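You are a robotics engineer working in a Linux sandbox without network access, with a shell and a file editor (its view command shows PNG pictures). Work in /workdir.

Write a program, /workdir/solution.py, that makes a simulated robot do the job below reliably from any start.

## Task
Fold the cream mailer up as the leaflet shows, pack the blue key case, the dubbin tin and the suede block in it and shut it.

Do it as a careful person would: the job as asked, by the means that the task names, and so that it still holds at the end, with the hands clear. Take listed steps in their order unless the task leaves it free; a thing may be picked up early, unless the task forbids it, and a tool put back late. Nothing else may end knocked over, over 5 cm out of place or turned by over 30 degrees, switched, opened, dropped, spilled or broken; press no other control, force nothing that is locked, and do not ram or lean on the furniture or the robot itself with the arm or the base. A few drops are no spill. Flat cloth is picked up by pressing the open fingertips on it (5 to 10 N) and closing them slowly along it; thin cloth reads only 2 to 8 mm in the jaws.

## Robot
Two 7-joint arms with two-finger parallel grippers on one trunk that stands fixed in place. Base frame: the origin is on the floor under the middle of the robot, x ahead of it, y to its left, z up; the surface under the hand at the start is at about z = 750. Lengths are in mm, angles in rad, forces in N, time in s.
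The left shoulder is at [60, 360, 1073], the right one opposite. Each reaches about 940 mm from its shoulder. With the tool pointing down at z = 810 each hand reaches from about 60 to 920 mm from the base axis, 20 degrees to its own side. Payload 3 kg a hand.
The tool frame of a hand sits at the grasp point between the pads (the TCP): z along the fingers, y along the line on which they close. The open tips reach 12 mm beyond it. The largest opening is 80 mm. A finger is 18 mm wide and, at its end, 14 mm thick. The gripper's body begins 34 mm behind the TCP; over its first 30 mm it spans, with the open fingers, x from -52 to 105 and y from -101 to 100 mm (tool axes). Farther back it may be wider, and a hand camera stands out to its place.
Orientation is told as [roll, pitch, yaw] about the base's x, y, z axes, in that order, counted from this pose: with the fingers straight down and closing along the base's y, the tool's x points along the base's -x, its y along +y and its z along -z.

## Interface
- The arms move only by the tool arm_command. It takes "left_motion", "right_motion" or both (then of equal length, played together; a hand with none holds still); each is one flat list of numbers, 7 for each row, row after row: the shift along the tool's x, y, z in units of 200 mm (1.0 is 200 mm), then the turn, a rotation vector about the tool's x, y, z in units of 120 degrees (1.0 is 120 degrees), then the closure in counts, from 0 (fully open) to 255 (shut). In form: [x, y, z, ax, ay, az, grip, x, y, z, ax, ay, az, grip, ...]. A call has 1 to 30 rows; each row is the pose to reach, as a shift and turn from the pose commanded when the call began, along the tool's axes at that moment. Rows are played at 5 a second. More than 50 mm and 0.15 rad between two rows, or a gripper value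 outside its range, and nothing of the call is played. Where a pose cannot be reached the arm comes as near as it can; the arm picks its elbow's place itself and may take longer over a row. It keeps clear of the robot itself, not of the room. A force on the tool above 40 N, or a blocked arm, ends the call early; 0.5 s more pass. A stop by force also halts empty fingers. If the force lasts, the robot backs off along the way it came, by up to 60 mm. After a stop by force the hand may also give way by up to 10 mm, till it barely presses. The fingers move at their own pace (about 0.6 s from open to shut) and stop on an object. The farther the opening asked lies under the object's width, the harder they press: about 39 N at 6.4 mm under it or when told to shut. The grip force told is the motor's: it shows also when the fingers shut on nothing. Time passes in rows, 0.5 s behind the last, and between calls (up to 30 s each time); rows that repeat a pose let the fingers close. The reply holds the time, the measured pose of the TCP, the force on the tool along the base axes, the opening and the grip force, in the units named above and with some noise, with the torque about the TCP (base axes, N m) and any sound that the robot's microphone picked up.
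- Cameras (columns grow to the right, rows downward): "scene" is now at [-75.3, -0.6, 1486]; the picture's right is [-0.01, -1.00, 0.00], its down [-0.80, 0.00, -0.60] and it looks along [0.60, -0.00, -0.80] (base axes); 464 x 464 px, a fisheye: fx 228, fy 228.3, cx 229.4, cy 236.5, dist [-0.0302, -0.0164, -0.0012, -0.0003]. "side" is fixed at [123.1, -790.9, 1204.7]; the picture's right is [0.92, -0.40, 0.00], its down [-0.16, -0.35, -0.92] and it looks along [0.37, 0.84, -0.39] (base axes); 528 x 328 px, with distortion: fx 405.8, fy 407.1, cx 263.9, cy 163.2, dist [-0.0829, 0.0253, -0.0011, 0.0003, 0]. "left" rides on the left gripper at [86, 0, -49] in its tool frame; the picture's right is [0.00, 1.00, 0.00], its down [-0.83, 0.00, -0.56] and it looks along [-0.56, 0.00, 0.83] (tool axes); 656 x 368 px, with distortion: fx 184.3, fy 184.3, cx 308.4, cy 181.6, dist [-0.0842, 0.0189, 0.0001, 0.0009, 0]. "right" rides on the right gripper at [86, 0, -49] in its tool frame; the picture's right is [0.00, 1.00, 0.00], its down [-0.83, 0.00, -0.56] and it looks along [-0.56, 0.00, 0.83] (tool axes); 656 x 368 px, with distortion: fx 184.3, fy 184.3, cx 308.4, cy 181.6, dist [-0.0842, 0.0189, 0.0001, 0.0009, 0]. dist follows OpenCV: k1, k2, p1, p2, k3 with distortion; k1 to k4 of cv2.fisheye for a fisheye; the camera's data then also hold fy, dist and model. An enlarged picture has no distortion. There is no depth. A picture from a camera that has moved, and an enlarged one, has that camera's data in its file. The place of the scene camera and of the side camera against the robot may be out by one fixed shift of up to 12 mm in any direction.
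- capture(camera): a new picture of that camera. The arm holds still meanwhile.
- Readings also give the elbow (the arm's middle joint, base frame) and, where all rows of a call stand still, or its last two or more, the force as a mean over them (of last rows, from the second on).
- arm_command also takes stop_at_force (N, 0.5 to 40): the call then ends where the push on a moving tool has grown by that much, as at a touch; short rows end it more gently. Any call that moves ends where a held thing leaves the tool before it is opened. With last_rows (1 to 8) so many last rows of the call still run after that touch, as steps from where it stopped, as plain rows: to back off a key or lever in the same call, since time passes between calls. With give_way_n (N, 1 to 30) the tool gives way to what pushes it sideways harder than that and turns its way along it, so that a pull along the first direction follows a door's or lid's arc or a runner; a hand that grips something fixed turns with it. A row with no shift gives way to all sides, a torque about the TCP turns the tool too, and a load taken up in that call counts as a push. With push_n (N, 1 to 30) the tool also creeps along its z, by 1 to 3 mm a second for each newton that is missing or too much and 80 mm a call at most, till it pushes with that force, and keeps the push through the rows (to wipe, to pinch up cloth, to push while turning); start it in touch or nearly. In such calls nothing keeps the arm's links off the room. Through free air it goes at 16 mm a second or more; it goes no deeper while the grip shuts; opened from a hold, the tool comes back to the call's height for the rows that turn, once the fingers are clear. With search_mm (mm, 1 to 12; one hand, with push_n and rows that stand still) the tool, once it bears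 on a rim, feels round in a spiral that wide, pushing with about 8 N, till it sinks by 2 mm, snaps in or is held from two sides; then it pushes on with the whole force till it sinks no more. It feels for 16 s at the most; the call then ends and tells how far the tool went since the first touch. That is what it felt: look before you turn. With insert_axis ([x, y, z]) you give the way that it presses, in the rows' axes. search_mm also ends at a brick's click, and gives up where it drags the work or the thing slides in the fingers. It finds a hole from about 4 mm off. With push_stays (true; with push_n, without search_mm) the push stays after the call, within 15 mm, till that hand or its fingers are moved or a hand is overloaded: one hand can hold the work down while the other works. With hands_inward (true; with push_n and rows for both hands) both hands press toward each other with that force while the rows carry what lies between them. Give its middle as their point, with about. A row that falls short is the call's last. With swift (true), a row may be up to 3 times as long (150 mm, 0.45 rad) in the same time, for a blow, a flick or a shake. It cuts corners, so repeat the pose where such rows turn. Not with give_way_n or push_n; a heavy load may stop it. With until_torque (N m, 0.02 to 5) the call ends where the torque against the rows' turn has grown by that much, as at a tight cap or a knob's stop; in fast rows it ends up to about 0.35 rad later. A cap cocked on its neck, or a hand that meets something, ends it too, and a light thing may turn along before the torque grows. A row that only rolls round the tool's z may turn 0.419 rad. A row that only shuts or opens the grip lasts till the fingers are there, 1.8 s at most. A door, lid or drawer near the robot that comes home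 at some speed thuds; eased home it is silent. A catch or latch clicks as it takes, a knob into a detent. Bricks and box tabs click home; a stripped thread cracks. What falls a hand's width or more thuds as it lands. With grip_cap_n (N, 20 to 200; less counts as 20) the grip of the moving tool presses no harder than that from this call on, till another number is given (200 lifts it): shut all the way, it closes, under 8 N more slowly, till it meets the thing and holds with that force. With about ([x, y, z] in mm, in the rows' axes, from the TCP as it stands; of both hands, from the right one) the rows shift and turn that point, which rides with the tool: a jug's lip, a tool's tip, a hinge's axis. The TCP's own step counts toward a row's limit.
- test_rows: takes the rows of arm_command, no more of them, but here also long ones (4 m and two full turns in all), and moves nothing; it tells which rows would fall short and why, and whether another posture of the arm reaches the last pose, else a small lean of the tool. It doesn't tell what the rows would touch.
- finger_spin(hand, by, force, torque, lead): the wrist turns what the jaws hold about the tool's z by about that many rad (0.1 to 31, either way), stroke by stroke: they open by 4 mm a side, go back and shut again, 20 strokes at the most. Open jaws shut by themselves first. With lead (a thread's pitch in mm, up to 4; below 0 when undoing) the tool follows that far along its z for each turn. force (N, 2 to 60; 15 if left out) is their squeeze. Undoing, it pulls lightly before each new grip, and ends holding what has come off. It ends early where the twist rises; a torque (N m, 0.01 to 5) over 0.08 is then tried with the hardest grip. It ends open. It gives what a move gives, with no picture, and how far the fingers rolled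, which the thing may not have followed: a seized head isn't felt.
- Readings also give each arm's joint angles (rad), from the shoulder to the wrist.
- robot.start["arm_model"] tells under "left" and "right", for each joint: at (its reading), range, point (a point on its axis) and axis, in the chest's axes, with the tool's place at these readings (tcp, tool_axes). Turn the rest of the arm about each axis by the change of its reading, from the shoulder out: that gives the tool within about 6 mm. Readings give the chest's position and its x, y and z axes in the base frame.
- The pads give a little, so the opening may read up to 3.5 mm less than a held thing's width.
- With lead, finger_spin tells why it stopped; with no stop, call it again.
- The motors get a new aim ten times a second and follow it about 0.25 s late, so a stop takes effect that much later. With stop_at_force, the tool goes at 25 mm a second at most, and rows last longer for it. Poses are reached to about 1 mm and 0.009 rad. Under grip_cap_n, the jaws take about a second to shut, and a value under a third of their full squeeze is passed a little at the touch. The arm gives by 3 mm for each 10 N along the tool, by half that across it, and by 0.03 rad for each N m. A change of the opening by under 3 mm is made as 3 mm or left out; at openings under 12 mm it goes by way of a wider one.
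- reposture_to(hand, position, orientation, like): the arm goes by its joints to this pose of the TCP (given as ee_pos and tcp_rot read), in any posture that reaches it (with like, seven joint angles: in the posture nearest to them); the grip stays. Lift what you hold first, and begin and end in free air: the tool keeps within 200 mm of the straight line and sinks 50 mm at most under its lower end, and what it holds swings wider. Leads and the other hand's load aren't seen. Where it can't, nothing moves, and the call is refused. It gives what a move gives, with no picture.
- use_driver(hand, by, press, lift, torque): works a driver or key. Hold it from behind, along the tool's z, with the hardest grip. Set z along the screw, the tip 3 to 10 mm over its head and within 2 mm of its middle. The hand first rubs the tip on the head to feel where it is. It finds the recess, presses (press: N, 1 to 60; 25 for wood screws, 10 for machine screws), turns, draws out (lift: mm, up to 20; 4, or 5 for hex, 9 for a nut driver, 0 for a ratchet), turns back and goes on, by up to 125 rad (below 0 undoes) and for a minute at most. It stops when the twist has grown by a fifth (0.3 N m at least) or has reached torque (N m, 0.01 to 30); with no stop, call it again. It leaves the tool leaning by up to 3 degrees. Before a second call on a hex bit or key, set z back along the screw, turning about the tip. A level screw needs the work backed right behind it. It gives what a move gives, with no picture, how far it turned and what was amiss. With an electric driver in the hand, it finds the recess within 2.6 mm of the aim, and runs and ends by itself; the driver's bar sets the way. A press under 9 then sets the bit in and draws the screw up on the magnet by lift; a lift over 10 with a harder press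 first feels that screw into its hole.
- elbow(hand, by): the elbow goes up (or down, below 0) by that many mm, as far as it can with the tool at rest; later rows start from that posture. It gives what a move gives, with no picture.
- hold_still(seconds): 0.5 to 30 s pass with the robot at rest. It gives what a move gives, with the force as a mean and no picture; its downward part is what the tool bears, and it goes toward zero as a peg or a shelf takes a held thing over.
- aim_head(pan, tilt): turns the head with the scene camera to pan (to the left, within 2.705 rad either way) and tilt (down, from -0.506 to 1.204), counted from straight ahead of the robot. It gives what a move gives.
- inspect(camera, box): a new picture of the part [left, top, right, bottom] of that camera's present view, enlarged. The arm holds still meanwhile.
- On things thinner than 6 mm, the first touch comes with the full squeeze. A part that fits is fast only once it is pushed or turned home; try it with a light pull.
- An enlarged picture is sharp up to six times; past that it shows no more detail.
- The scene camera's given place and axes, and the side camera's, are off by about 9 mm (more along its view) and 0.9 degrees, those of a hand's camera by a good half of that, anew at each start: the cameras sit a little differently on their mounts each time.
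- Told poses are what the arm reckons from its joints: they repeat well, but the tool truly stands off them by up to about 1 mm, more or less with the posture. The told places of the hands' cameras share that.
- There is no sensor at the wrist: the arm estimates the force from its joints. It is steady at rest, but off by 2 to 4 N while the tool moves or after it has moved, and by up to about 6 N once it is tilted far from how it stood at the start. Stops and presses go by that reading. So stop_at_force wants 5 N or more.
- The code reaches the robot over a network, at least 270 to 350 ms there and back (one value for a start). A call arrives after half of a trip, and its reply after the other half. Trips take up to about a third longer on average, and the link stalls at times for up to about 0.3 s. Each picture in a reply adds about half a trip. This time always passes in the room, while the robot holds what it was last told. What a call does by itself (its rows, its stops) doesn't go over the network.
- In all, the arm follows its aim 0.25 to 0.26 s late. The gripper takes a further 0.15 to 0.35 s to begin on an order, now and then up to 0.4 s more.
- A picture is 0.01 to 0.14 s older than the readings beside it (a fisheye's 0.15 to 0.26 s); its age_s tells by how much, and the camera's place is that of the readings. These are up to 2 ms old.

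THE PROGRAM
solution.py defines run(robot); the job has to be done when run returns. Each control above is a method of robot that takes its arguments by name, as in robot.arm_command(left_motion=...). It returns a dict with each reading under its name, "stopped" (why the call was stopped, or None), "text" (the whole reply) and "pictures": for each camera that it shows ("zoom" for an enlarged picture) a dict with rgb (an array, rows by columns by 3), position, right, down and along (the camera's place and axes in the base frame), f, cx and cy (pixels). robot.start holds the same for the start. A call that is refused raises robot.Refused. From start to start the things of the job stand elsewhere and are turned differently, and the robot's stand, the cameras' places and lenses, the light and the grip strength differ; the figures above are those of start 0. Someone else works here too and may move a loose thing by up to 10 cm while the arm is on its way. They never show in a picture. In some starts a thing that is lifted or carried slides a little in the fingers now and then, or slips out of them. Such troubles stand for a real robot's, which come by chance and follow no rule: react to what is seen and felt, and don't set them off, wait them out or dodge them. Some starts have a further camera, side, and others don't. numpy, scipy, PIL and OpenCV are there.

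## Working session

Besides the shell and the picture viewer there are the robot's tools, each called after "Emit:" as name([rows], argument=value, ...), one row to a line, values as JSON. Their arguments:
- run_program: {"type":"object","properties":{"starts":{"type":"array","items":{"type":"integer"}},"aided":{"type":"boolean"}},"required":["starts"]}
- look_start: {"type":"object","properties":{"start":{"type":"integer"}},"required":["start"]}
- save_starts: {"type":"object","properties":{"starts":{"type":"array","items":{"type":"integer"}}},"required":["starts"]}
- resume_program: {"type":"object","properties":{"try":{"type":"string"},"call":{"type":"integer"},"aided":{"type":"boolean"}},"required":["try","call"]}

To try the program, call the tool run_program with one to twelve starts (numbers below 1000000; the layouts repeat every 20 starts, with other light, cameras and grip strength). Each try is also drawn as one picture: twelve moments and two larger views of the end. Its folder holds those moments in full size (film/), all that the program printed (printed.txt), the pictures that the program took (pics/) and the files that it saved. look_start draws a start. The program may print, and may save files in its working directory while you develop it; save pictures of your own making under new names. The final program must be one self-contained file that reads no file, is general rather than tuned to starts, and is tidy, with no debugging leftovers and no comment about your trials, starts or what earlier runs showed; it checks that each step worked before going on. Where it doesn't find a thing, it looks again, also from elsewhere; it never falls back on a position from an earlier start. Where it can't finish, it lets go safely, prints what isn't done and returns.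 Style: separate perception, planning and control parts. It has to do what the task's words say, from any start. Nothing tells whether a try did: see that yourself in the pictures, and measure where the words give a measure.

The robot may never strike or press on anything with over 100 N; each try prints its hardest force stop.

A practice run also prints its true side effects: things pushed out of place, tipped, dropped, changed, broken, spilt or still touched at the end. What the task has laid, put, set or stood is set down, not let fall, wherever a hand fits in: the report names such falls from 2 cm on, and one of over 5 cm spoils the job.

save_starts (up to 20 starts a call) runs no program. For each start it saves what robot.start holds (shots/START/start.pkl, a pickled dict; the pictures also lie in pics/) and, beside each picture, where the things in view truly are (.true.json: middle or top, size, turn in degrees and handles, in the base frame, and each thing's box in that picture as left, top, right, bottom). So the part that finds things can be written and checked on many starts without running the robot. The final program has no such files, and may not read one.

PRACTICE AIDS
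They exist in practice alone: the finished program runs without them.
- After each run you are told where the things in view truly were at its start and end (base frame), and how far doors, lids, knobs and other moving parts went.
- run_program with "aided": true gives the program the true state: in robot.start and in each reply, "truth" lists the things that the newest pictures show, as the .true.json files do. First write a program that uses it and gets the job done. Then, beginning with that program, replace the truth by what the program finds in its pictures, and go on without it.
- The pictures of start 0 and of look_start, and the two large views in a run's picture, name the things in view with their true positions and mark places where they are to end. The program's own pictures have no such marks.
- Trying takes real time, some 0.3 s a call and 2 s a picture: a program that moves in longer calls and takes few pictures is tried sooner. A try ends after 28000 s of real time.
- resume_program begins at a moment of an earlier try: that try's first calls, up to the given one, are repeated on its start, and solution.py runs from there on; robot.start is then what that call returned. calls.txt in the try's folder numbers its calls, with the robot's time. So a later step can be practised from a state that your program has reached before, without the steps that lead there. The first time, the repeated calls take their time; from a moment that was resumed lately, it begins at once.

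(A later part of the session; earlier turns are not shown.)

Emit:
run_program(starts=[80,81,82,83,84,85,86,87,94,96,97,99], aided=true)

```text
start 80: the program ran to its end; ended at 904 s after 433 calls; force stops 0; side effects: none; picture: runs/062_start80/film.png
truly, at the start (base frame, mm): cream mailer middle [408.0, 44.0, 751.0], turned -112.0 degrees; blue key case middle [676.0, 262.0, 758.0], turned 77.0 degrees; cream mailer inside top [412.0, 42.0, 753.0], turned -112.0 degrees; dubbin tin middle [428.0, -261.0, 758.0], turned 13.0 degrees; suede block middle [553.0, -365.0, 758.0], turned -113.0 degrees; cream mailer left back ear middle [531.0, 117.0, 751.0], turned to 0.0 degrees (shut 90.0, open 0.0); cream mailer left lid wing middle [608.0, 74.0, 751.0], turned to 0.0 degrees (shut 90.0, open 0.0); cream mailer left outer wall middle [455.0, 158.0, 751.0], turned to -0.0 degrees (shut 90.0, open 0.0); cream mailer left wall top middle [468.0, 189.0, 751.0], turned to 0.0 degrees (shut 90.0, open 0.0); cream mailer left inner wall middle [481.0, 220.0, 751.0], turned to 0.0 degrees (shut 90.0, open 0.0); cream mailer back wall middle [489.0, 10.0, 751.0], turned to -0.0 degrees (shut 90.0, open 0.0); cream mailer lid middle [567.0, -22.0, 751.0], turned to -0.0 degrees (shut 90.0, open 0.0); cream mailer left front ear middle [373.0, 182.0, 751.0], turned to -0.0 degrees (shut 90.0, open 0.0); cream mailer tuck flap middle [643.0, -53.0, 751.0], turned to -0.0 degrees (shut 90.0, open 0.0); cream mailer front wall middle [328.0, 77.0, 751.0], turned to 0.0 degrees (shut 90.0, open 0.0); leaflet middle [773.0, -80.0, 895.0], turned -101.0 degrees
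truly, at the end (base frame, mm): cream mailer middle [463.0, 5.0, 751.0], turned -93.0 degrees; blue key case middle [466.0, 46.0, 761.0], turned 178.0 degrees; cream mailer inside top [467.0, 5.0, 753.0], turned -93.0 degrees; dubbin tin middle [465.0, -37.0, 761.0], turned 3.0 degrees; suede block middle [468.0, 4.0, 761.0], turned 177.0 degrees; cream mailer left wall top middle [468.0, 95.0, 812.0], turned to 91.9 degrees (shut 90.0, open 0.0); cream mailer right wall top middle [458.0, -85.0, 813.0], turned to 90.1 degrees (shut 90.0, open 0.0); cream mailer left outer wall middle [468.0, 98.0, 782.0], turned to 89.5 degrees (shut 90.0, open 0.0); cream mailer left lid wing middle [469.0, 84.0, 789.0], turned to 97.4 degrees (shut 90.0, open 0.0); cream mailer left inner wall middle [467.0, 91.0, 782.0], turned to 87.4 degrees (shut 90.0, open 0.0); cream mailer left back ear middle [499.0, 93.0, 781.0], turned to 89.5 degrees (shut 90.0, open 0.0); cream mailer left front ear middle [436.0, 96.0, 781.0], turned to 89.5 degrees (shut 90.0, open 0.0); cream mailer right outer wall middle [458.0, -89.0, 782.0], turned to 89.5 degrees (shut 90.0, open 0.0); cream mailer right back ear middle [489.0, -87.0, 781.0], turned to 89.5 degrees (shut 90.0, open 0.0); cream mailer right lid wing middle [460.0, -72.0, 790.0], turned to 103.2 degrees (shut 90.0, open 0.0); cream mailer right inner wall middle [458.0, -82.0, 783.0], turned to 89.2 degrees (shut 90.0, open 0.0)
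truly, parts that move: cream mailer left back ear turns from 90 (shut) to 0 (open) degrees: 0 at the start, -19.9 to 150.9 on the way, 89.5 at the end; cream mailer left lid wing turns from 90 (shut) to 0 (open) degrees: 0 at the start, 0 to 172 on the way, 97.4 at the end; cream mailer left outer wall turns from 90 (shut) to 0 (open) degrees: -0 at the start, -0 to 90.4 on the way, 89.5 at the end; cream mailer left wall top turns from 90 (shut) to 0 (open) degrees: 0 at the start, -0.2 to 92.6 on the way, 91.9 at the end; cream mailer left inner wall turns from 90 (shut) to 0 (open) degrees: 0 at the start, 0 to 108.7 on the way, 87.4 at the end; cream mailer back wall turns from 90 (shut) to 0 (open) degrees: -0 at the start, -0 to 146 on the way, 89.7 at the end; cream mailer lid turns from 90 (shut) to 0 (open) degrees: -0 at the start, -1.9 to 91.5 on the way, 91.3 at the end; cream mailer left front ear turns from 90 (shut) to 0 (open) degrees: -0 at the start, -11.5 to 162.9 on the way, 89.5 at the end
OK 902 s, real 1898 s

start 81: the program ran to its end; ended at 969 s after 438 calls; force stops 0; side effects: none; picture: runs/062_start81/film.png
truly, at the start (base frame, mm): cream mailer middle [434.0, -136.0, 751.0], turned -63.0 degrees; blue key case middle [533.0, 226.0, 758.0], turned -9.0 degrees; cream mailer inside top [438.0, -134.0, 753.0], turned -63.0 degrees; dubbin tin middle [626.0, -308.0, 758.0], turned 59.0 degrees; suede block middle [712.0, -278.0, 758.0], turned 34.0 degrees; cream mailer left back ear middle [458.0, 5.0, 751.0], turned to 0.0 degrees (shut 90.0, open 0.0); cream mailer left lid wing middle [541.0, 36.0, 751.0], turned to 0.0 degrees (shut 90.0, open 0.0); cream mailer left wall top middle [362.0, 4.0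, 751.0], turned to 0.0 degrees (shut 90.0, open 0.0); cream mailer left outer wall middle [378.0, -26.0, 751.0], turned to -0.0 degrees (shut 90.0, open 0.0); cream mailer left inner wall middle [347.0, 34.0, 751.0], turned to 0.0 degrees (shut 90.0, open 0.0); cream mailer back wall middle [512.0, -96.0, 751.0], turned to -0.0 degrees (shut 90.0, open 0.0); cream mailer lid middle [588.0, -57.0, 751.0], turned to -0.0 degrees (shut 90.0, open 0.0); cream mailer right front ear middle [411.0, -277.0, 751.0], turned to -0.0 degrees (shut 90.0, open 0.0); cream mailer tuck flap middle [661.0, -20.0, 751.0], turned to -0.0 degrees (shut 90.0, open 0.0); cream mailer right inner wall middle [522.0, -306.0, 751.0], turned to 0.0 degrees (shut 90.0, open 0.0); cream mailer right wall top middle [506.0, -276.0, 751.0], turned to 0.0 degrees (shut 90.0, open 0.0)
truly, at the end (base frame, mm): cream mailer middle [503.0, 15.0, 751.0], turned -94.0 degrees; blue key case middle [509.0, 57.0, 761.0], turned -4.0 degrees; cream mailer inside top [507.0, 15.0, 753.0], turned -94.0 degrees; dubbin tin middle [505.0, -26.0, 761.0], turned 56.0 degrees; suede block middle [508.0, 15.0, 761.0], turned -3.0 degrees; cream mailer left wall top middle [510.0, 105.0, 813.0], turned to 89.1 degrees (shut 90.0, open 0.0); cream mailer right wall top middle [496.0, -75.0, 813.0], turned to 90.1 degrees (shut 90.0, open 0.0); cream mailer left outer wall middle [510.0, 109.0, 782.0], turned to 89.5 degrees (shut 90.0, open 0.0); cream mailer left front ear middle [479.0, 108.0, 781.0], turned to 89.5 degrees (shut 90.0, open 0.0); cream mailer left lid wing middle [511.0, 93.0, 789.0], turned to 100.9 degrees (shut 90.0, open 0.0); cream mailer left inner wall middle [510.0, 101.0, 783.0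], turned to 90.2 degrees (shut 90.0, open 0.0); cream mailer left back ear middle [542.0, 103.0, 781.0], turned to 89.5 degrees (shut 90.0, open 0.0); cream mailer right outer wall middle [496.0, -78.0, 782.0], turned to 89.5 degrees (shut 90.0, open 0.0); cream mailer right lid wing middle [499.0, -61.0, 789.0], turned to 103.1 degrees (shut 90.0, open 0.0); cream mailer right inner wall middle [497.0, -71.0, 783.0], turned to 89.2 degrees (shut 90.0, open 0.0); cream mailer right back ear middle [528.0, -77.0, 781.0], turned to 89.5 degrees (shut 90.0, open 0.0)
truly, parts that move: cream mailer left back ear turns from 90 (shut) to 0 (open) degrees: 0 at the start, -19.6 to 150.2 on the way, 89.5 at the end; cream mailer left lid wing turns from 90 (shut) to 0 (open) degrees: 0 at the start, 0 to 172 on the way, 100.9 at the end; cream mailer left wall top turns from 90 (shut) to 0 (open) degrees: 0 at the start, -0.2 to 89.8 on the way, 89.1 at the end; cream mailer left outer wall turns from 90 (shut) to 0 (open) degrees: -0 at the start, -0 to 90.4 on the way, 89.5 at the end; cream mailer left inner wall turns from 90 (shut) to 0 (open) degrees: 0 at the start, 0 to 110.1 on the way, 90.2 at the end; cream mailer back wall turns from 90 (shut) to 0 (open) degrees: -0 at the start, -0.1 to 145.9 on the way, 90 at the end; cream mailer lid turns from 90 (shut) to 0 (open) degrees: -0 at the start, -1.9 to 91.5 on the way, 91.4 at the end; cream mailer right front ear turns from 90 (shut) to 0 (open) degrees: -0 at the start, -11.8 to 163.5 on the way, 89.5 at the end
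OK 967 s, real 1993 s

start 82: the program ran to its end; ended at 1061 s after 484 calls; force stops 1, the hardest at 40 N; side effects: none; picture: runs/062_start82/film.png
truly, at the start (base frame, mm): cream mailer middle [419.0, 71.0, 751.0], turned -57.0 degrees; blue key case middle [455.0, 370.0, 758.0], turned -143.0 degrees; cream mailer inside top [423.0, 74.0, 753.0], turned -57.0 degrees; dubbin tin middle [631.0, -186.0, 758.0], turned -42.0 degrees; suede block middle [429.0, -212.0, 758.0], turned -159.0 degrees; cream mailer left lid wing middle [506.0, 254.0, 751.0], turned to 0.0 degrees (shut 90.0, open 0.0); cream mailer lid middle [563.0, 166.0, 751.0], turned to -0.0 degrees (shut 90.0, open 0.0); cream mailer left back ear middle [428.0, 214.0, 751.0], turned to 0.0 degrees (shut 90.0, open 0.0); cream mailer back wall middle [492.0, 119.0, 751.0], turned to -0.0 degrees (shut 90.0, open 0.0); cream mailer tuck flap middle [632.0, 211.0, 751.0], turned to -0.0 degrees (shut 90.0, open 0.0); cream mailer right lid wing middle [621.0, 79.0, 751.0], turned to 0.0 degrees (shut 90.0, open 0.0); cream mailer left outer wall middle [351.0, 175.0, 751.0], turned to -0.0 degrees (shut 90.0, open 0.0); cream mailer left wall top middle [332.0, 203.0, 751.0], turned to 0.0 degrees (shut 90.0, open 0.0); cream mailer right back ear middle [554.0, 22.0, 751.0], turned to 0.0 degrees (shut 90.0, open 0.0); cream mailer left inner wall middle [314.0, 231.0, 751.0], turned to 0.0 degrees (shut 90.0, open 0.0); leaflet middle [788.0, 22.0, 895.0], turned -93.0 degrees
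truly, at the end (base frame, mm): cream mailer middle [489.0, 19.0, 751.0], turned -94.0 degrees; blue key case middle [494.0, 61.0, 761.0], turned -3.0 degrees; cream mailer inside top [493.0, 18.0, 753.0], turned -94.0 degrees; dubbin tin middle [490.0, -21.0, 761.0], turned -30.0 degrees; suede block middle [494.0, 20.0, 761.0], turned 176.0 degrees; cream mailer left wall top middle [496.0, 109.0, 813.0], turned to 89.4 degrees (shut 90.0, open 0.0); cream mailer right wall top middle [482.0, -71.0, 812.0], turned to 92.7 degrees (shut 90.0, open 0.0); cream mailer left outer wall middle [496.0, 112.0, 782.0], turned to 89.5 degrees (shut 90.0, open 0.0); cream mailer left lid wing middle [497.0, 97.0, 789.0], turned to 98.2 degrees (shut 90.0, open 0.0); cream mailer left front ear middle [464.0, 111.0, 781.0], turned to 89.5 degrees (shut 90.0, open 0.0); cream mailer left inner wall middle [496.0, 105.0, 783.0], turned to 90.0 degrees (shut 90.0, open 0.0); cream mailer left back ear middle [528.0, 106.0, 781.0], turned to 89.5 degrees (shut 90.0, open 0.0); cream mailer right outer wall middle [482.0, -75.0, 782.0], turned to 89.6 degrees (shut 90.0, open 0.0); cream mailer right lid wing middle [485.0, -58.0, 789.0], turned to 103.2 degrees (shut 90.0, open 0.0); cream mailer right back ear middle [514.0, -74.0, 781.0], turned to 89.5 degrees (shut 90.0, open 0.0); cream mailer right inner wall middle [483.0, -67.0, 782.0], turned to 86.7 degrees (shut 90.0, open 0.0)
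truly, parts that move: cream mailer left lid wing turns from 90 (shut) to 0 (open) degrees: 0 at the start, 0 to 172 on the way, 98.2 at the end; cream mailer lid turns from 90 (shut) to 0 (open) degrees: -0 at the start, -1.9 to 91.5 on the way, 91.4 at the end; cream mailer left back ear turns from 90 (shut) to 0 (open) degrees: 0 at the start, -19.3 to 150 on the way, 89.5 at the end; cream mailer back wall turns from 90 (shut) to 0 (open) degrees: -0 at the start, -0 to 145.7 on the way, 90 at the end; cream mailer tuck flap turns from 90 (shut) to 0 (open) degrees: -0 at the start, -0 to 115.9 on the way, 88.1 at the end; cream mailer right lid wing turns from 90 (shut) to 0 (open) degrees: 0 at the start, 0 to 172 on the way, 103.2 at the end; cream mailer left outer wall turns from 90 (shut) to 0 (open) degrees: -0 at the start, -0.8 to 90.4 on the way, 89.5 at the end; cream mailer left wall top turns from 90 (shut) to 0 (open) degrees: 0 at the start, -0.2 to 90.4 on the way, 89.4 at the end
OK 1059 s, real 2170 s

start 83: the program ran to its end; ended at 1113 s after 510 calls; force stops 0; side effects: none; picture: runs/062_start83/film.png
truly, at the start (base frame, mm): cream mailer middle [492.0, 108.0, 751.0], turned -52.0 degrees; blue key case middle [667.0, 376.0, 758.0], turned 166.0 degrees; cream mailer inside top [495.0, 110.0, 753.0], turned -52.0 degrees; dubbin tin middle [491.0, -146.0, 758.0], turned 54.0 degrees; suede block middle [702.0, -169.0, 758.0], turned 7.0 degrees; cream mailer right front ear middle [496.0, -36.0, 751.0], turned to -0.0 degrees (shut 90.0, open 0.0); cream mailer left lid wing middle [563.0, 297.0, 751.0], turned to 0.0 degrees (shut 90.0, open 0.0); cream mailer lid middle [627.0, 215.0, 751.0], turned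 to -0.0 degrees (shut 90.0, open 0.0); cream mailer tuck flap middle [691.0, 265.0, 751.0], turned to -0.0 degrees (shut 90.0, open 0.0); cream mailer right inner wall middle [611.0, -42.0, 751.0], turned to 0.0 degrees (shut 90.0, open 0.0); cream mailer right wall top middle [590.0, -16.0, 751.0], turned to 0.0 degrees (shut 90.0, open 0.0); cream mailer right outer wall middle [569.0, 10.0, 751.0], turned to -0.0 degrees (shut 90.0, open 0.0); cream mailer back wall middle [560.0, 162.0, 751.0], turned to -0.0 degrees (shut 90.0, open 0.0); cream mailer left back ear middle [488.0, 251.0, 751.0], turned to 0.0 degrees (shut 90.0, open 0.0); cream mailer right lid wing middle [693.0, 133.0, 751.0], turned to 0.0 degrees (shut 90.0, open 0.0); cream mailer front wall middle [424.0, 54.0, 751.0], turned to 0.0 degrees (shut 90.0, open 0.0)
truly, at the end (base frame, mm): cream mailer middle [499.0, 98.0, 751.0], turned -94.0 degrees; blue key case middle [506.0, 140.0, 761.0], turned 177.0 degrees; cream mailer inside top [503.0, 97.0, 753.0], turned -94.0 degrees; dubbin tin middle [501.0, 58.0, 761.0], turned 46.0 degrees; suede block middle [503.0, 98.0, 761.0], turned -3.0 degrees; cream mailer left wall top middle [506.0, 188.0, 813.0], turned to 89.5 degrees (shut 90.0, open 0.0); cream mailer left lid wing middle [506.0, 175.0, 789.0], turned to 101.1 degrees (shut 90.0, open 0.0); cream mailer left outer wall middle [506.0, 191.0, 782.0], turned to 89.5 degrees (shut 90.0, open 0.0); cream mailer left front ear middle [474.0, 190.0, 781.0], turned to 89.5 degrees (shut 90.0, open 0.0); cream mailer left inner wall middle [506.0, 184.0, 783.0], turned to 89.8 degrees (shut 90.0, open 0.0); cream mailer left back ear middle [537.0, 185.0, 781.0], turned to 89.5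 degrees (shut 90.0, open 0.0); cream mailer lid middle [501.0, 98.0, 811.0], turned to 91.4 degrees (shut 90.0, open 0.0); cream mailer tuck flap middle [446.0, 102.0, 783.0], turned to 88.1 degrees (shut 90.0, open 0.0); cream mailer front wall middle [442.0, 102.0, 782.0], turned to 89.4 degrees (shut 90.0, open 0.0); cream mailer back wall middle [555.0, 93.0, 782.0], turned to 89.9 degrees (shut 90.0, open 0.0); cream mailer right wall top middle [492.0, 8.0, 813.0], turned to 90.2 degrees (shut 90.0, open 0.0)
truly, parts that move: cream mailer right front ear turns from 90 (shut) to 0 (open) degrees: -0 at the start, -12.1 to 163.6 on the way, 89.5 at the end; cream mailer left lid wing turns from 90 (shut) to 0 (open) degrees: 0 at the start, 0 to 172 on the way, 101.1 at the end; cream mailer lid turns from 90 (shut) to 0 (open) degrees: -0 at the start, -2 to 91.5 on the way, 91.4 at the end; cream mailer tuck flap turns from 90 (shut) to 0 (open) degrees: -0 at the start, -0 to 115.6 on the way, 88.1 at the end; cream mailer right inner wall turns from 90 (shut) to 0 (open) degrees: 0 at the start, 0 to 107 on the way, 89.1 at the end; cream mailer right wall top turns from 90 (shut) to 0 (open) degrees: 0 at the start, -0.1 to 91.4 on the way, 90.2 at the end; cream mailer right outer wall turns from 90 (shut) to 0 (open) degrees: -0 at the start, -0 to 90.4 on the way, 89.5 at the end; cream mailer back wall turns from 90 (shut) to 0 (open) degrees: -0 at the start, -0 to 146 on the way, 89.9 at the end
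OK 1112 s, real 2205 s

start 84: the program ran to its end; ended at 976 s after 450 calls; force stops 0; side effects: none; picture: runs/062_start84/film.png
truly, at the start (base frame, mm): cream mailer middle [497.0, 30.0, 751.0], turned -179.0 degrees; blue key case middle [624.0, 350.0, 758.0], turned 118.0 degrees; cream mailer inside top [497.0, 26.0, 753.0], turned -179.0 degrees; dubbin tin middle [708.0, -252.0, 758.0], turned -173.0 degrees; suede block middle [307.0, -218.0, 758.0], turned 91.0 degrees; cream mailer tuck flap middle [503.0, -224.0, 751.0], turned to -0.0 degrees (shut 90.0, open 0.0); cream mailer lid middle [501.0, -142.0, 751.0], turned to -0.0 degrees (shut 90.0, open 0.0); cream mailer front wall middle [494.0, 117.0, 751.0], turned to 0.0 degrees (shut 90.0, open 0.0); cream mailer right lid wing middle [397.0, -145.0, 751.0], turned to 0.0 degrees (shut 90.0, open 0.0); cream mailer left front ear middle [609.0, 119.0, 751.0], turned to -0.0 degrees (shut 90.0, open 0.0); cream mailer left lid wing middle [605.0, -140.0, 751.0], turned to 0.0 degrees (shut 90.0, open 0.0); cream mailer right front ear middle [379.0, 113.0, 751.0], turned to -0.0 degrees (shut 90.0, open 0.0); cream mailer left outer wall middle [621.0, 33.0, 751.0], turned to -0.0 degrees (shut 90.0, open 0.0); cream mailer back wall middle [499.0, -57.0, 751.0], turned to -0.0 degrees (shut 90.0, open 0.0); cream mailer right outer wall middle [373.0, 27.0, 751.0], turned to -0.0 degrees (shut 90.0, open 0.0); cream mailer left wall top middle [654.0, 34.0, 751.0], turned to 0.0 degrees (shut 90.0, open 0.0)
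truly, at the end (base frame, mm): cream mailer middle [499.0, 13.0, 751.0], turned -96.0 degrees; blue key case middle [504.0, 55.0, 761.0], turned 175.0 degrees; cream mailer inside top [503.0, 13.0, 753.0], turned -96.0 degrees; dubbin tin middle [499.0, -27.0, 761.0], turned -175.0 degrees; suede block middle [502.0, 15.0, 761.0], turned -5.0 degrees; cream mailer left wall top middle [508.0, 103.0, 812.0], turned to 92.1 degrees (shut 90.0, open 0.0); cream mailer right wall top middle [489.0, -77.0, 812.0], turned to 91.2 degrees (shut 90.0, open 0.0); cream mailer left outer wall middle [509.0, 106.0, 782.0], turned to 89.5 degrees (shut 90.0, open 0.0); cream mailer left front ear middle [477.0, 106.0, 781.0], turned to 89.5 degrees (shut 90.0, open 0.0); cream mailer left lid wing middle [509.0, 92.0, 789.0], turned to 97.7 degrees (shut 90.0, open 0.0); cream mailer left inner wall middle [508.0, 99.0, 782.0], turned to 87.3 degrees (shut 90.0, open 0.0); cream mailer left back ear middle [540.0, 99.0, 781.0], turned to 89.5 degrees (shut 90.0, open 0.0); cream mailer right outer wall middle [488.0, -80.0, 782.0], turned to 89.5 degrees (shut 90.0, open 0.0); cream mailer right lid wing middle [492.0, -63.0, 790.0], turned to 103.2 degrees (shut 90.0, open 0.0); cream mailer right back ear middle [520.0, -80.0, 781.0], turned to 89.5 degrees (shut 90.0, open 0.0); cream mailer right inner wall middle [489.0, -73.0, 782.0], turned to 88.1 degrees (shut 90.0, open 0.0)
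truly, parts that move: cream mailer tuck flap turns from 90 (shut) to 0 (open) degrees: -0 at the start, -0 to 116 on the way, 88.4 at the end; cream mailer lid turns from 90 (shut) to 0 (open) degrees: -0 at the start, -1.7 to 91.2 on the way, 91.1 at the end; cream mailer front wall turns from 90 (shut) to 0 (open) degrees: 0 at the start, 0 to 142.3 on the way, 89.5 at the end; cream mailer right lid wing turns from 90 (shut) to 0 (open) degrees: 0 at the start, 0 to 172 on the way, 103.2 at the end; cream mailer left front ear turns from 90 (shut) to 0 (open) degrees: -0 at the start, -10.1 to 164.9 on the way, 89.5 at the end; cream mailer left lid wing turns from 90 (shut) to 0 (open) degrees: 0 at the start, 0 to 172 on the way, 97.7 at the end; cream mailer right front ear turns from 90 (shut) to 0 (open) degrees: -0 at the start, -10.1 to 164 on the way, 89.5 at the end; cream mailer left outer wall turns from 90 (shut) to 0 (open) degrees: -0 at the start, -0 to 90.5 on the way, 89.5 at the end
OK 974 s, real 1902 s

start 85: the program ran to its end; ended at 974 s after 438 calls; force stops 1, the hardest at 40 N; side effects: none; picture: runs/062_start85/film.png
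truly, at the start (base frame, mm): cream mailer middle [406.0, -7.0, 751.0], turned -66.0 degrees; blue key case middle [642.0, 331.0, 758.0], turned 67.0 degrees; cream mailer inside top [409.0, -5.0, 753.0], turned -66.0 degrees; dubbin tin middle [427.0, -273.0, 758.0], turned -67.0 degrees; suede block middle [632.0, -260.0, 758.0], turned 167.0 degrees; leaflet middle [778.0, 173.0, 895.0], turned -90.0 degrees; cream mailer tuck flap middle [638.0, 96.0, 751.0], turned to -0.0 degrees (shut 90.0, open 0.0); cream mailer left lid wing middle [521.0, 159.0, 751.0], turned to 0.0 degrees (shut 90.0, open 0.0); cream mailer lid middle [563.0, 63.0, 751.0], turned to -0.0 degrees (shut 90.0, open 0.0); cream mailer left back ear middle [437.0, 133.0, 751.0], turned to 0.0 degrees (shut 90.0, open 0.0); cream mailer back wall middle [485.0, 28.0, 751.0], turned to -0.0 degrees (shut 90.0, open 0.0); cream mailer right lid wing middle [606.0, -32.0, 751.0], turned to 0.0 degrees (shut 90.0, open 0.0); cream mailer right back ear middle [531.0, -77.0, 751.0], turned to 0.0 degrees (shut 90.0, open 0.0); cream mailer right inner wall middle [483.0, -182.0, 751.0], turned to 0.0 degrees (shut 90.0, open 0.0); cream mailer left outer wall middle [355.0, 106.0, 751.0], turned to -0.0 degrees (shut 90.0, open 0.0); cream mailer left wall top middle [341.0, 137.0, 751.0], turned to 0.0 degrees (shut 90.0, open 0.0)
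truly, at the end (base frame, mm): cream mailer middle [492.0, 10.0, 751.0], turned -94.0 degrees; blue key case middle [497.0, 52.0, 761.0], turned 177.0 degrees; cream mailer inside top [496.0, 10.0, 753.0], turned -94.0 degrees; dubbin tin middle [493.0, -30.0, 761.0], turned -92.0 degrees; suede block middle [499.0, 11.0, 761.0], turned 177.0 degrees; cream mailer left wall top middle [498.0, 100.0, 812.0], turned to 90.7 degrees (shut 90.0, open 0.0); cream mailer right wall top middle [487.0, -80.0, 813.0], turned to 88.7 degrees (shut 90.0, open 0.0); cream mailer left outer wall middle [498.0, 103.0, 782.0], turned to 89.5 degrees (shut 90.0, open 0.0); cream mailer left lid wing middle [499.0, 89.0, 789.0], turned to 98.1 degrees (shut 90.0, open 0.0); cream mailer left front ear middle [467.0, 102.0, 781.0], turned to 89.5 degrees (shut 90.0, open 0.0); cream mailer left inner wall middle [498.0, 96.0, 782.0], turned to 88.7 degrees (shut 90.0, open 0.0); cream mailer left back ear middle [530.0, 98.0, 781.0], turned to 89.5 degrees (shut 90.0, open 0.0); cream mailer right outer wall middle [486.0, -83.0, 782.0], turned to 89.5 degrees (shut 90.0, open 0.0); cream mailer right lid wing middle [489.0, -67.0, 789.0], turned to 103.2 degrees (shut 90.0, open 0.0); cream mailer right inner wall middle [487.0, -76.0, 783.0], turned to 90.6 degrees (shut 90.0, open 0.0); cream mailer right back ear middle [518.0, -82.0, 781.0], turned to 89.5 degrees (shut 90.0, open 0.0)
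truly, parts that move: cream mailer tuck flap turns from 90 (shut) to 0 (open) degrees: -0 at the start, -0 to 115.9 on the way, 88.1 at the end; cream mailer left lid wing turns from 90 (shut) to 0 (open) degrees: 0 at the start, 0 to 172 on the way, 98.1 at the end; cream mailer lid turns from 90 (shut) to 0 (open) degrees: -0 at the start, -1.6 to 91.5 on the way, 91.4 at the end; cream mailer left back ear turns from 90 (shut) to 0 (open) degrees: 0 at the start, -20.3 to 152.4 on the way, 89.5 at the end; cream mailer back wall turns from 90 (shut) to 0 (open) degrees: -0 at the start, -0 to 146.2 on the way, 89.8 at the end; cream mailer right lid wing turns from 90 (shut) to 0 (open) degrees: 0 at the start, 0 to 172 on the way, 103.2 at the end; cream mailer right back ear turns from 90 (shut) to 0 (open) degrees: 0 at the start, -20.3 to 148.9 on the way, 89.5 at the end; cream mailer right inner wall turns from 90 (shut) to 0 (open) degrees: 0 at the start, 0 to 110.9 on the way, 90.6 at the end
OK 971 s, real 1982 s

start 86: the program ran to its end; ended at 1084 s after 503 calls; force stops 2, the hardest at 40 N; side effects: none; picture: runs/062_start86/film.png
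truly, at the start (base frame, mm): cream mailer middle [421.0, 49.0, 751.0], turned -79.0 degrees; blue key case middle [502.0, 341.0, 758.0], turned -62.0 degrees; cream mailer inside top [424.0, 50.0, 753.0], turned -79.0 degrees; dubbin tin middle [621.0, -203.0, 758.0], turned 161.0 degrees; suede block middle [747.0, -97.0, 758.0], turned -19.0 degrees; cream mailer left lid wing middle [571.0, 184.0, 751.0], turned to 0.0 degrees (shut 90.0, open 0.0); leaflet middle [795.0, 175.0, 895.0], turned -94.0 degrees; cream mailer right inner wall middle [457.0, -139.0, 751.0], turned to 0.0 degrees (shut 90.0, open 0.0); cream mailer left back ear middle [483.0, 178.0, 751.0], turned to 0.0 degrees (shut 90.0, open 0.0); cream mailer right back ear middle [526.0, -48.0, 751.0], turned to 0.0 degrees (shut 90.0, open 0.0); cream mailer right lid wing middle [610.0, -21.0, 751.0], turned to 0.0 degrees (shut 90.0, open 0.0); cream mailer right wall top middle [450.0, -106.0, 751.0], turned to 0.0 degrees (shut 90.0, open 0.0); cream mailer left wall top middle [391.0, 204.0, 751.0], turned to 0.0 degrees (shut 90.0, open 0.0); cream mailer right outer wall middle [444.0, -73.0, 751.0], turned to -0.0 degrees (shut 90.0, open 0.0); cream mailer left inner wall middle [384.0, 237.0, 751.0], turned to 0.0 degrees (shut 90.0, open 0.0); cream mailer lid middle [590.0, 82.0, 751.0], turned to -0.0 degrees (shut 90.0, open 0.0)
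truly, at the end (base frame, mm): cream mailer middle [489.0, 53.0, 751.0], turned -92.0 degrees; blue key case middle [494.0, 96.0, 761.0], turned -2.0 degrees; cream mailer inside top [493.0, 53.0, 753.0], turned -92.0 degrees; dubbin tin middle [491.0, 12.0, 761.0], turned 149.0 degrees; suede block middle [495.0, 55.0, 761.0], turned 179.0 degrees; cream mailer left wall top middle [492.0, 143.0, 812.0], turned to 90.8 degrees (shut 90.0, open 0.0); cream mailer left lid wing middle [493.0, 132.0, 789.0], turned to 99.3 degrees (shut 90.0, open 0.0); cream mailer left outer wall middle [492.0, 147.0, 782.0], turned to 89.5 degrees (shut 90.0, open 0.0); cream mailer left front ear middle [460.0, 145.0, 781.0], turned to 89.5 degrees (shut 90.0, open 0.0); cream mailer left inner wall middle [492.0, 140.0, 782.0], turned to 88.6 degrees (shut 90.0, open 0.0); cream mailer left back ear middle [524.0, 142.0, 781.0], turned to 89.5 degrees (shut 90.0, open 0.0); cream mailer lid middle [491.0, 53.0, 811.0], turned to 91.4 degrees (shut 90.0, open 0.0); cream mailer right wall top middle [486.0, -37.0, 812.0], turned to 90.5 degrees (shut 90.0, open 0.0); cream mailer tuck flap middle [436.0, 55.0, 783.0], turned to 88.1 degrees (shut 90.0, open 0.0); cream mailer front wall middle [432.0, 55.0, 782.0], turned to 89.4 degrees (shut 90.0, open 0.0); cream mailer back wall middle [545.0, 51.0, 782.0], turned to 89.9 degrees (shut 90.0, open 0.0)
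truly, parts that move: cream mailer left lid wing turns from 90 (shut) to 0 (open) degrees: 0 at the start, 0 to 172 on the way, 99.3 at the end; cream mailer right inner wall turns from 90 (shut) to 0 (open) degrees: 0 at the start, 0 to 108.4 on the way, 88.8 at the end; cream mailer left back ear turns from 90 (shut) to 0 (open) degrees: 0 at the start, -18.5 to 151.2 on the way, 89.5 at the end; cream mailer right back ear turns from 90 (shut) to 0 (open) degrees: 0 at the start, -18.5 to 150.6 on the way, 89.5 at the end; cream mailer right lid wing turns from 90 (shut) to 0 (open) degrees: 0 at the start, 0 to 172 on the way, 103 at the end; cream mailer right wall top turns from 90 (shut) to 0 (open) degrees: 0 at the start, -0.1 to 91.3 on the way, 90.5 at the end; cream mailer left wall top turns from 90 (shut) to 0 (open) degrees: 0 at the start, -0.2 to 91.3 on the way, 90.8 at the end; cream mailer right outer wall turns from 90 (shut) to 0 (open) degrees: -0 at the start, -0 to 90.4 on the way, 89.5 at the end
OK 1082 s, real 2135 s

start 87: the program ran to its end; ended at 966 s after 441 calls; force stops 1, the hardest at 40 N; side effects: none; picture: runs/062_start87/film.png
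truly, at the start (base frame, mm): cream mailer middle [464.0, -7.0, 751.0], turned -105.0 degrees; blue key case middle [643.0, 181.0, 758.0], turned 70.0 degrees; cream mailer inside top [468.0, -8.0, 753.0], turned -105.0 degrees; dubbin tin middle [640.0, -298.0, 758.0], turned -144.0 degrees; suede block middle [524.0, -262.0, 758.0], turned -22.0 degrees; cream mailer left lid wing middle [659.0, 49.0, 751.0], turned to 0.0 degrees (shut 90.0, open 0.0); cream mailer left back ear middle [577.0, 82.0, 751.0], turned to 0.0 degrees (shut 90.0, open 0.0); leaflet middle [874.0, 3.0, 895.0], turned -90.0 degrees; cream mailer left inner wall middle [514.0, 178.0, 751.0], turned to 0.0 degrees (shut 90.0, open 0.0); cream mailer left wall top middle [505.0, 146.0, 751.0], turned to 0.0 degrees (shut 90.0, open 0.0); cream mailer left outer wall middle [497.0, 113.0, 751.0], turned to -0.0 degrees (shut 90.0, open 0.0); cream mailer right lid wing middle [605.0, -152.0, 751.0], turned to 0.0 degrees (shut 90.0, open 0.0); cream mailer right back ear middle [517.0, -140.0, 751.0], turned to 0.0 degrees (shut 90.0, open 0.0); cream mailer right inner wall middle [415.0, -191.0, 751.0], turned to 0.0 degrees (shut 90.0, open 0.0); cream mailer lid middle [631.0, -51.0, 751.0], turned to -0.0 degrees (shut 90.0, open 0.0); cream mailer back wall middle [549.0, -29.0, 751.0], turned to -0.0 degrees (shut 90.0, open 0.0)
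truly, at the end (base frame, mm): cream mailer middle [506.0, 12.0, 751.0], turned -96.0 degrees; blue key case middle [512.0, 54.0, 761.0], turned 176.0 degrees; cream mailer inside top [510.0, 11.0, 753.0], turned -96.0 degrees; dubbin tin middle [506.0, -30.0, 761.0], turned -147.0 degrees; suede block middle [511.0, 11.0, 761.0], turned -5.0 degrees; cream mailer left wall top middle [516.0, 101.0, 813.0], turned to 90.1 degrees (shut 90.0, open 0.0); cream mailer right wall top middle [497.0, -78.0, 812.0], turned to 92.2 degrees (shut 90.0, open 0.0); cream mailer left front ear middle [484.0, 104.0, 781.0], turned to 89.5 degrees (shut 90.0, open 0.0); cream mailer left outer wall middle [516.0, 105.0, 782.0], turned to 89.5 degrees (shut 90.0, open 0.0); cream mailer left lid wing middle [516.0, 89.0, 789.0], turned to 99.9 degrees (shut 90.0, open 0.0); cream mailer left inner wall middle [515.0, 97.0, 783.0], turned to 89.3 degrees (shut 90.0, open 0.0); cream mailer left back ear middle [547.0, 98.0, 781.0], turned to 89.5 degrees (shut 90.0, open 0.0); cream mailer right outer wall middle [497.0, -82.0, 782.0], turned to 89.5 degrees (shut 90.0, open 0.0); cream mailer right lid wing middle [500.0, -65.0, 790.0], turned to 103.2 degrees (shut 90.0, open 0.0); cream mailer right inner wall middle [498.0, -74.0, 782.0], turned to 87.1 degrees (shut 90.0, open 0.0); cream mailer right back ear middle [529.0, -81.0, 781.0], turned to 89.5 degrees (shut 90.0, open 0.0)
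truly, parts that move: cream mailer left lid wing turns from 90 (shut) to 0 (open) degrees: 0 at the start, 0 to 172 on the way, 99.9 at the end; cream mailer left back ear turns from 90 (shut) to 0 (open) degrees: 0 at the start, -18.2 to 150.5 on the way, 89.5 at the end; cream mailer left inner wall turns from 90 (shut) to 0 (open) degrees: 0 at the start, 0 to 108.8 on the way, 89.3 at the end; cream mailer left wall top turns from 90 (shut) to 0 (open) degrees: 0 at the start, -0.1 to 91.2 on the way, 90.1 at the end; cream mailer left outer wall turns from 90 (shut) to 0 (open) degrees: -0 at the start, -0 to 90.4 on the way, 89.5 at the end; cream mailer right lid wing turns from 90 (shut) to 0 (open) degrees: 0 at the start, 0 to 172 on the way, 103.2 at the end; cream mailer right back ear turns from 90 (shut) to 0 (open) degrees: 0 at the start, -18.2 to 150.4 on the way, 89.5 at the end; cream mailer right inner wall turns from 90 (shut) to 0 (open) degrees: 0 at the start, 0 to 109.1 on the way, 87.1 at the end
OK 964 s, real 1949 s

start 94: the program ran to its end; ended at 1000 s after 473 calls; force stops 0; side effects: none; picture: runs/062_start94/film.png
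truly, at the start (base frame, mm): cream mailer middle [530.0, -1.0, 751.0], turned 67.0 degrees; blue key case middle [587.0, 334.0, 758.0], turned 70.0 degrees; cream mailer inside top [526.0, 1.0, 753.0], turned 67.0 degrees; dubbin tin middle [400.0, -285.0, 758.0], turned -69.0 degrees; suede block middle [619.0, -249.0, 758.0], turned 6.0 degrees; cream mailer right inner wall middle [606.0, 175.0, 751.0], turned to 0.0 degrees (shut 90.0, open 0.0); cream mailer right wall top middle [593.0, 144.0, 751.0], turned to 0.0 degrees (shut 90.0, open 0.0); cream mailer right outer wall middle [579.0, 113.0, 751.0], turned to -0.0 degrees (shut 90.0, open 0.0); cream mailer right back ear middle [497.0, 139.0, 751.0], turned to 0.0 degrees (shut 90.0, open 0.0); cream mailer right front ear middle [654.0, 71.0, 751.0], turned to -0.0 degrees (shut 90.0, open 0.0); cream mailer left front ear middle [563.0, -140.0, 751.0], turned to -0.0 degrees (shut 90.0, open 0.0); cream mailer left inner wall middle [454.0, -176.0, 751.0], turned to 0.0 degrees (shut 90.0, open 0.0); cream mailer right lid wing middle [413.0, 164.0, 751.0], turned to 0.0 degrees (shut 90.0, open 0.0); cream mailer left wall top middle [467.0, -145.0, 751.0], turned to 0.0 degrees (shut 90.0, open 0.0); leaflet middle [876.0, 49.0, 895.0], turned -90.0 degrees; cream mailer left outer wall middle [480.0, -114.0, 751.0], turned to -0.0 degrees (shut 90.0, open 0.0)
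truly, at the end (base frame, mm): cream mailer middle [497.0, 9.0, 751.0], turned -96.0 degrees; blue key case middle [502.0, 51.0, 761.0], turned 174.0 degrees; cream mailer inside top [501.0, 8.0, 753.0], turned -96.0 degrees; dubbin tin middle [497.0, -33.0, 761.0], turned -79.0 degrees; suede block middle [502.0, 7.0, 761.0], turned -5.0 degrees; cream mailer left wall top middle [506.0, 98.0, 812.0], turned to 92.6 degrees (shut 90.0, open 0.0); cream mailer right wall top middle [488.0, -81.0, 812.0], turned to 91.7 degrees (shut 90.0, open 0.0); cream mailer left outer wall middle [506.0, 102.0, 782.0], turned to 89.6 degrees (shut 90.0, open 0.0); cream mailer left front ear middle [474.0, 101.0, 781.0], turned to 89.5 degrees (shut 90.0, open 0.0); cream mailer left lid wing middle [506.0, 87.0, 789.0], turned to 98.2 degrees (shut 90.0, open 0.0); cream mailer left inner wall middle [505.0, 94.0, 782.0], turned to 86.8 degrees (shut 90.0, open 0.0); cream mailer left back ear middle [537.0, 95.0, 781.0], turned to 89.5 degrees (shut 90.0, open 0.0); cream mailer right outer wall middle [487.0, -85.0, 782.0], turned to 89.5 degrees (shut 90.0, open 0.0); cream mailer right lid wing middle [491.0, -68.0, 789.0], turned to 103.2 degrees (shut 90.0, open 0.0); cream mailer right back ear middle [519.0, -84.0, 781.0], turned to 89.5 degrees (shut 90.0, open 0.0); cream mailer right inner wall middle [488.0, -77.0, 782.0], turned to 87.6 degrees (shut 90.0, open 0.0)
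truly, parts that move: cream mailer right inner wall turns from 90 (shut) to 0 (open) degrees: 0 at the start, 0 to 109.9 on the way, 87.6 at the end; cream mailer right wall top turns from 90 (shut) to 0 (open) degrees: 0 at the start, -0.1 to 92.3 on the way, 91.7 at the end; cream mailer right outer wall turns from 90 (shut) to 0 (open) degrees: -0 at the start, -0 to 90.4 on the way, 89.5 at the end; cream mailer right back ear turns from 90 (shut) to 0 (open) degrees: 0 at the start, -18.1 to 149.3 on the way, 89.5 at the end; cream mailer right front ear turns from 90 (shut) to 0 (open) degrees: -0 at the start, -10.8 to 162.1 on the way, 89.5 at the end; cream mailer left front ear turns from 90 (shut) to 0 (open) degrees: -0 at the start, -10.8 to 162.7 on the way, 89.5 at the end; cream mailer left inner wall turns from 90 (shut) to 0 (open) degrees: 0 at the start, 0 to 108.8 on the way, 86.8 at the end; cream mailer right lid wing turns from 90 (shut) to 0 (open) degrees: 0 at the start, 0 to 172 on the way, 103.2 at the end
OK 998 s, real 2042 s

start 96: the program ran to its end; ended at 1007 s after 474 calls; force stops 1, the hardest at 40 N; side effects: none; picture: runs/062_start96/film.png
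truly, at the start (base frame, mm): cream mailer middle [417.0, 24.0, 751.0], turned -65.0 degrees; blue key case middle [768.0, 326.0, 758.0], turned -165.0 degrees; cream mailer inside top [421.0, 26.0, 753.0], turned -65.0 degrees; dubbin tin middle [486.0, -256.0, 758.0], turned -19.0 degrees; suede block middle [556.0, -249.0, 758.0], turned 77.0 degrees; cream mailer right inner wall middle [499.0, -149.0, 751.0], turned to 0.0 degrees (shut 90.0, open 0.0); cream mailer right wall top middle [484.0, -119.0, 751.0], turned to 0.0 degrees (shut 90.0, open 0.0); cream mailer right outer wall middle [470.0, -88.0, 751.0], turned to -0.0 degrees (shut 90.0, open 0.0); cream mailer right back ear middle [544.0, -43.0, 751.0], turned to 0.0 degrees (shut 90.0, open 0.0); cream mailer right front ear middle [389.0, -116.0, 751.0], turned to -0.0 degrees (shut 90.0, open 0.0); cream mailer right lid wing middle [618.0, 4.0, 751.0], turned to 0.0 degrees (shut 90.0, open 0.0); leaflet middle [784.0, -25.0, 895.0], turned -94.0 degrees; cream mailer left lid wing middle [529.0, 192.0, 751.0], turned to 0.0 degrees (shut 90.0, open 0.0); cream mailer left back ear middle [445.0, 165.0, 751.0], turned to 0.0 degrees (shut 90.0, open 0.0); cream mailer back wall middle [496.0, 61.0, 751.0], turned to -0.0 degrees (shut 90.0, open 0.0); cream mailer front wall middle [339.0, -13.0, 751.0], turned to 0.0 degrees (shut 90.0, open 0.0)
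truly, at the end (base frame, mm): cream mailer middle [487.0, 12.0, 751.0], turned -94.0 degrees; blue key case middle [493.0, 55.0, 761.0], turned 177.0 degrees; cream mailer inside top [491.0, 12.0, 753.0], turned -94.0 degrees; dubbin tin middle [489.0, -27.0, 761.0], turned -3.0 degrees; suede block middle [492.0, 12.0, 761.0], turned -4.0 degrees; cream mailer left wall top middle [493.0, 102.0, 813.0], turned to 90.1 degrees (shut 90.0, open 0.0); cream mailer right wall top middle [481.0, -78.0, 812.0], turned to 93.3 degrees (shut 90.0, open 0.0); cream mailer left outer wall middle [493.0, 105.0, 782.0], turned to 89.5 degrees (shut 90.0, open 0.0); cream mailer left lid wing middle [493.0, 90.0, 789.0], turned to 98.6 degrees (shut 90.0, open 0.0); cream mailer left front ear middle [461.0, 104.0, 781.0], turned to 89.5 degrees (shut 90.0, open 0.0); cream mailer left inner wall middle [492.0, 98.0, 783.0], turned to 89.2 degrees (shut 90.0, open 0.0); cream mailer left back ear middle [524.0, 100.0, 781.0], turned to 89.5 degrees (shut 90.0, open 0.0); cream mailer right outer wall middle [481.0, -81.0, 782.0], turned to 89.6 degrees (shut 90.0, open 0.0); cream mailer right lid wing middle [483.0, -65.0, 790.0], turned to 103.2 degrees (shut 90.0, open 0.0); cream mailer right back ear middle [512.0, -80.0, 781.0], turned to 89.5 degrees (shut 90.0, open 0.0); cream mailer right inner wall middle [481.0, -74.0, 782.0], turned to 86.1 degrees (shut 90.0, open 0.0)
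truly, parts that move: cream mailer right inner wall turns from 90 (shut) to 0 (open) degrees: 0 at the start, 0 to 110 on the way, 86.1 at the end; cream mailer right wall top turns from 90 (shut) to 0 (open) degrees: 0 at the start, -0.1 to 98.7 on the way, 93.3 at the end; cream mailer right outer wall turns from 90 (shut) to 0 (open) degrees: -0 at the start, -0 to 90.4 on the way, 89.6 at the end; cream mailer right back ear turns from 90 (shut) to 0 (open) degrees: 0 at the start, -19.3 to 151 on the way, 89.5 at the end; cream mailer right front ear turns from 90 (shut) to 0 (open) degrees: -0 at the start, -20.7 to 165.4 on the way, 89.5 at the end; cream mailer right lid wing turns from 90 (shut) to 0 (open) degrees: 0 at the start, 0 to 172 on the way, 103.2 at the end; cream mailer left lid wing turns from 90 (shut) to 0 (open) degrees: 0 at the start, 0 to 172 on the way, 98.6 at the end; cream mailer left back ear turns from 90 (shut) to 0 (open) degrees: 0 at the start, -19.3 to 150.5 on the way, 89.5 at the end
OK 1005 s, real 2032 s

start 97: the program ran to its end; ended at 967 s after 449 calls; force stops 2, the hardest at 40 N; side effects: none; picture: runs/062_start97/film.png
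truly, at the start (base frame, mm): cream mailer middle [403.0, 3.0, 751.0], turned -91.0 degrees; blue key case middle [623.0, 300.0, 758.0], turned -105.0 degrees; cream mailer inside top [407.0, 3.0, 753.0], turned -91.0 degrees; dubbin tin middle [423.0, -266.0, 758.0], turned 6.0 degrees; suede block middle [618.0, -174.0, 758.0], turned -155.0 degrees; cream mailer left inner wall middle [405.0, 194.0, 751.0], turned to 0.0 degrees (shut 90.0, open 0.0); cream mailer left back ear middle [490.0, 117.0, 751.0], turned to 0.0 degrees (shut 90.0, open 0.0); cream mailer left wall top middle [404.0, 161.0, 751.0], turned to 0.0 degrees (shut 90.0, open 0.0); cream mailer left lid wing middle [577.0, 105.0, 751.0], turned to 0.0 degrees (shut 90.0, open 0.0); cream mailer left outer wall middle [404.0, 127.0, 751.0], turned to -0.0 degrees (shut 90.0, open 0.0); cream mailer right inner wall middle [401.0, -188.0, 751.0], turned to 0.0 degrees (shut 90.0, open 0.0); cream mailer left front ear middle [318.0, 118.0, 751.0], turned to -0.0 degrees (shut 90.0, open 0.0); cream mailer right lid wing middle [575.0, -104.0, 751.0], turned to 0.0 degrees (shut 90.0, open 0.0); leaflet middle [775.0, -69.0, 895.0], turned -100.0 degrees; cream mailer right back ear middle [487.0, -113.0, 751.0], turned to 0.0 degrees (shut 90.0, open 0.0); cream mailer back wall middle [490.0, 2.0, 751.0], turned to -0.0 degrees (shut 90.0, open 0.0)
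truly, at the end (base frame, mm): cream mailer middle [461.0, 7.0, 751.0], turned -91.0 degrees; blue key case middle [465.0, 49.0, 761.0], turned -1.0 degrees; cream mailer inside top [465.0, 7.0, 753.0], turned -91.0 degrees; dubbin tin middle [465.0, -34.0, 761.0], turned -80.0 degrees; suede block middle [467.0, 8.0, 761.0], turned 179.0 degrees; cream mailer left wall top middle [464.0, 98.0, 812.0], turned to 91.7 degrees (shut 90.0, open 0.0); cream mailer right wall top middle [459.0, -83.0, 813.0], turned to 89.0 degrees (shut 90.0, open 0.0); cream mailer left outer wall middle [464.0, 101.0, 782.0], turned to 89.5 degrees (shut 90.0, open 0.0); cream mailer left lid wing middle [465.0, 85.0, 789.0], turned to 100.1 degrees (shut 90.0, open 0.0); cream mailer left back ear middle [495.0, 97.0, 781.0], turned to 89.5 degrees (shut 90.0, open 0.0); cream mailer left inner wall middle [463.0, 94.0, 782.0], turned to 87.6 degrees (shut 90.0, open 0.0); cream mailer left front ear middle [432.0, 98.0, 781.0], turned to 89.5 degrees (shut 90.0, open 0.0); cream mailer right outer wall middle [459.0, -86.0, 782.0], turned to 89.5 degrees (shut 90.0, open 0.0); cream mailer right back ear middle [491.0, -83.0, 781.0], turned to 89.5 degrees (shut 90.0, open 0.0); cream mailer right lid wing middle [461.0, -69.0, 790.0], turned to 103.2 degrees (shut 90.0, open 0.0); cream mailer right inner wall middle [459.0, -79.0, 783.0], turned to 90.4 degrees (shut 90.0, open 0.0)
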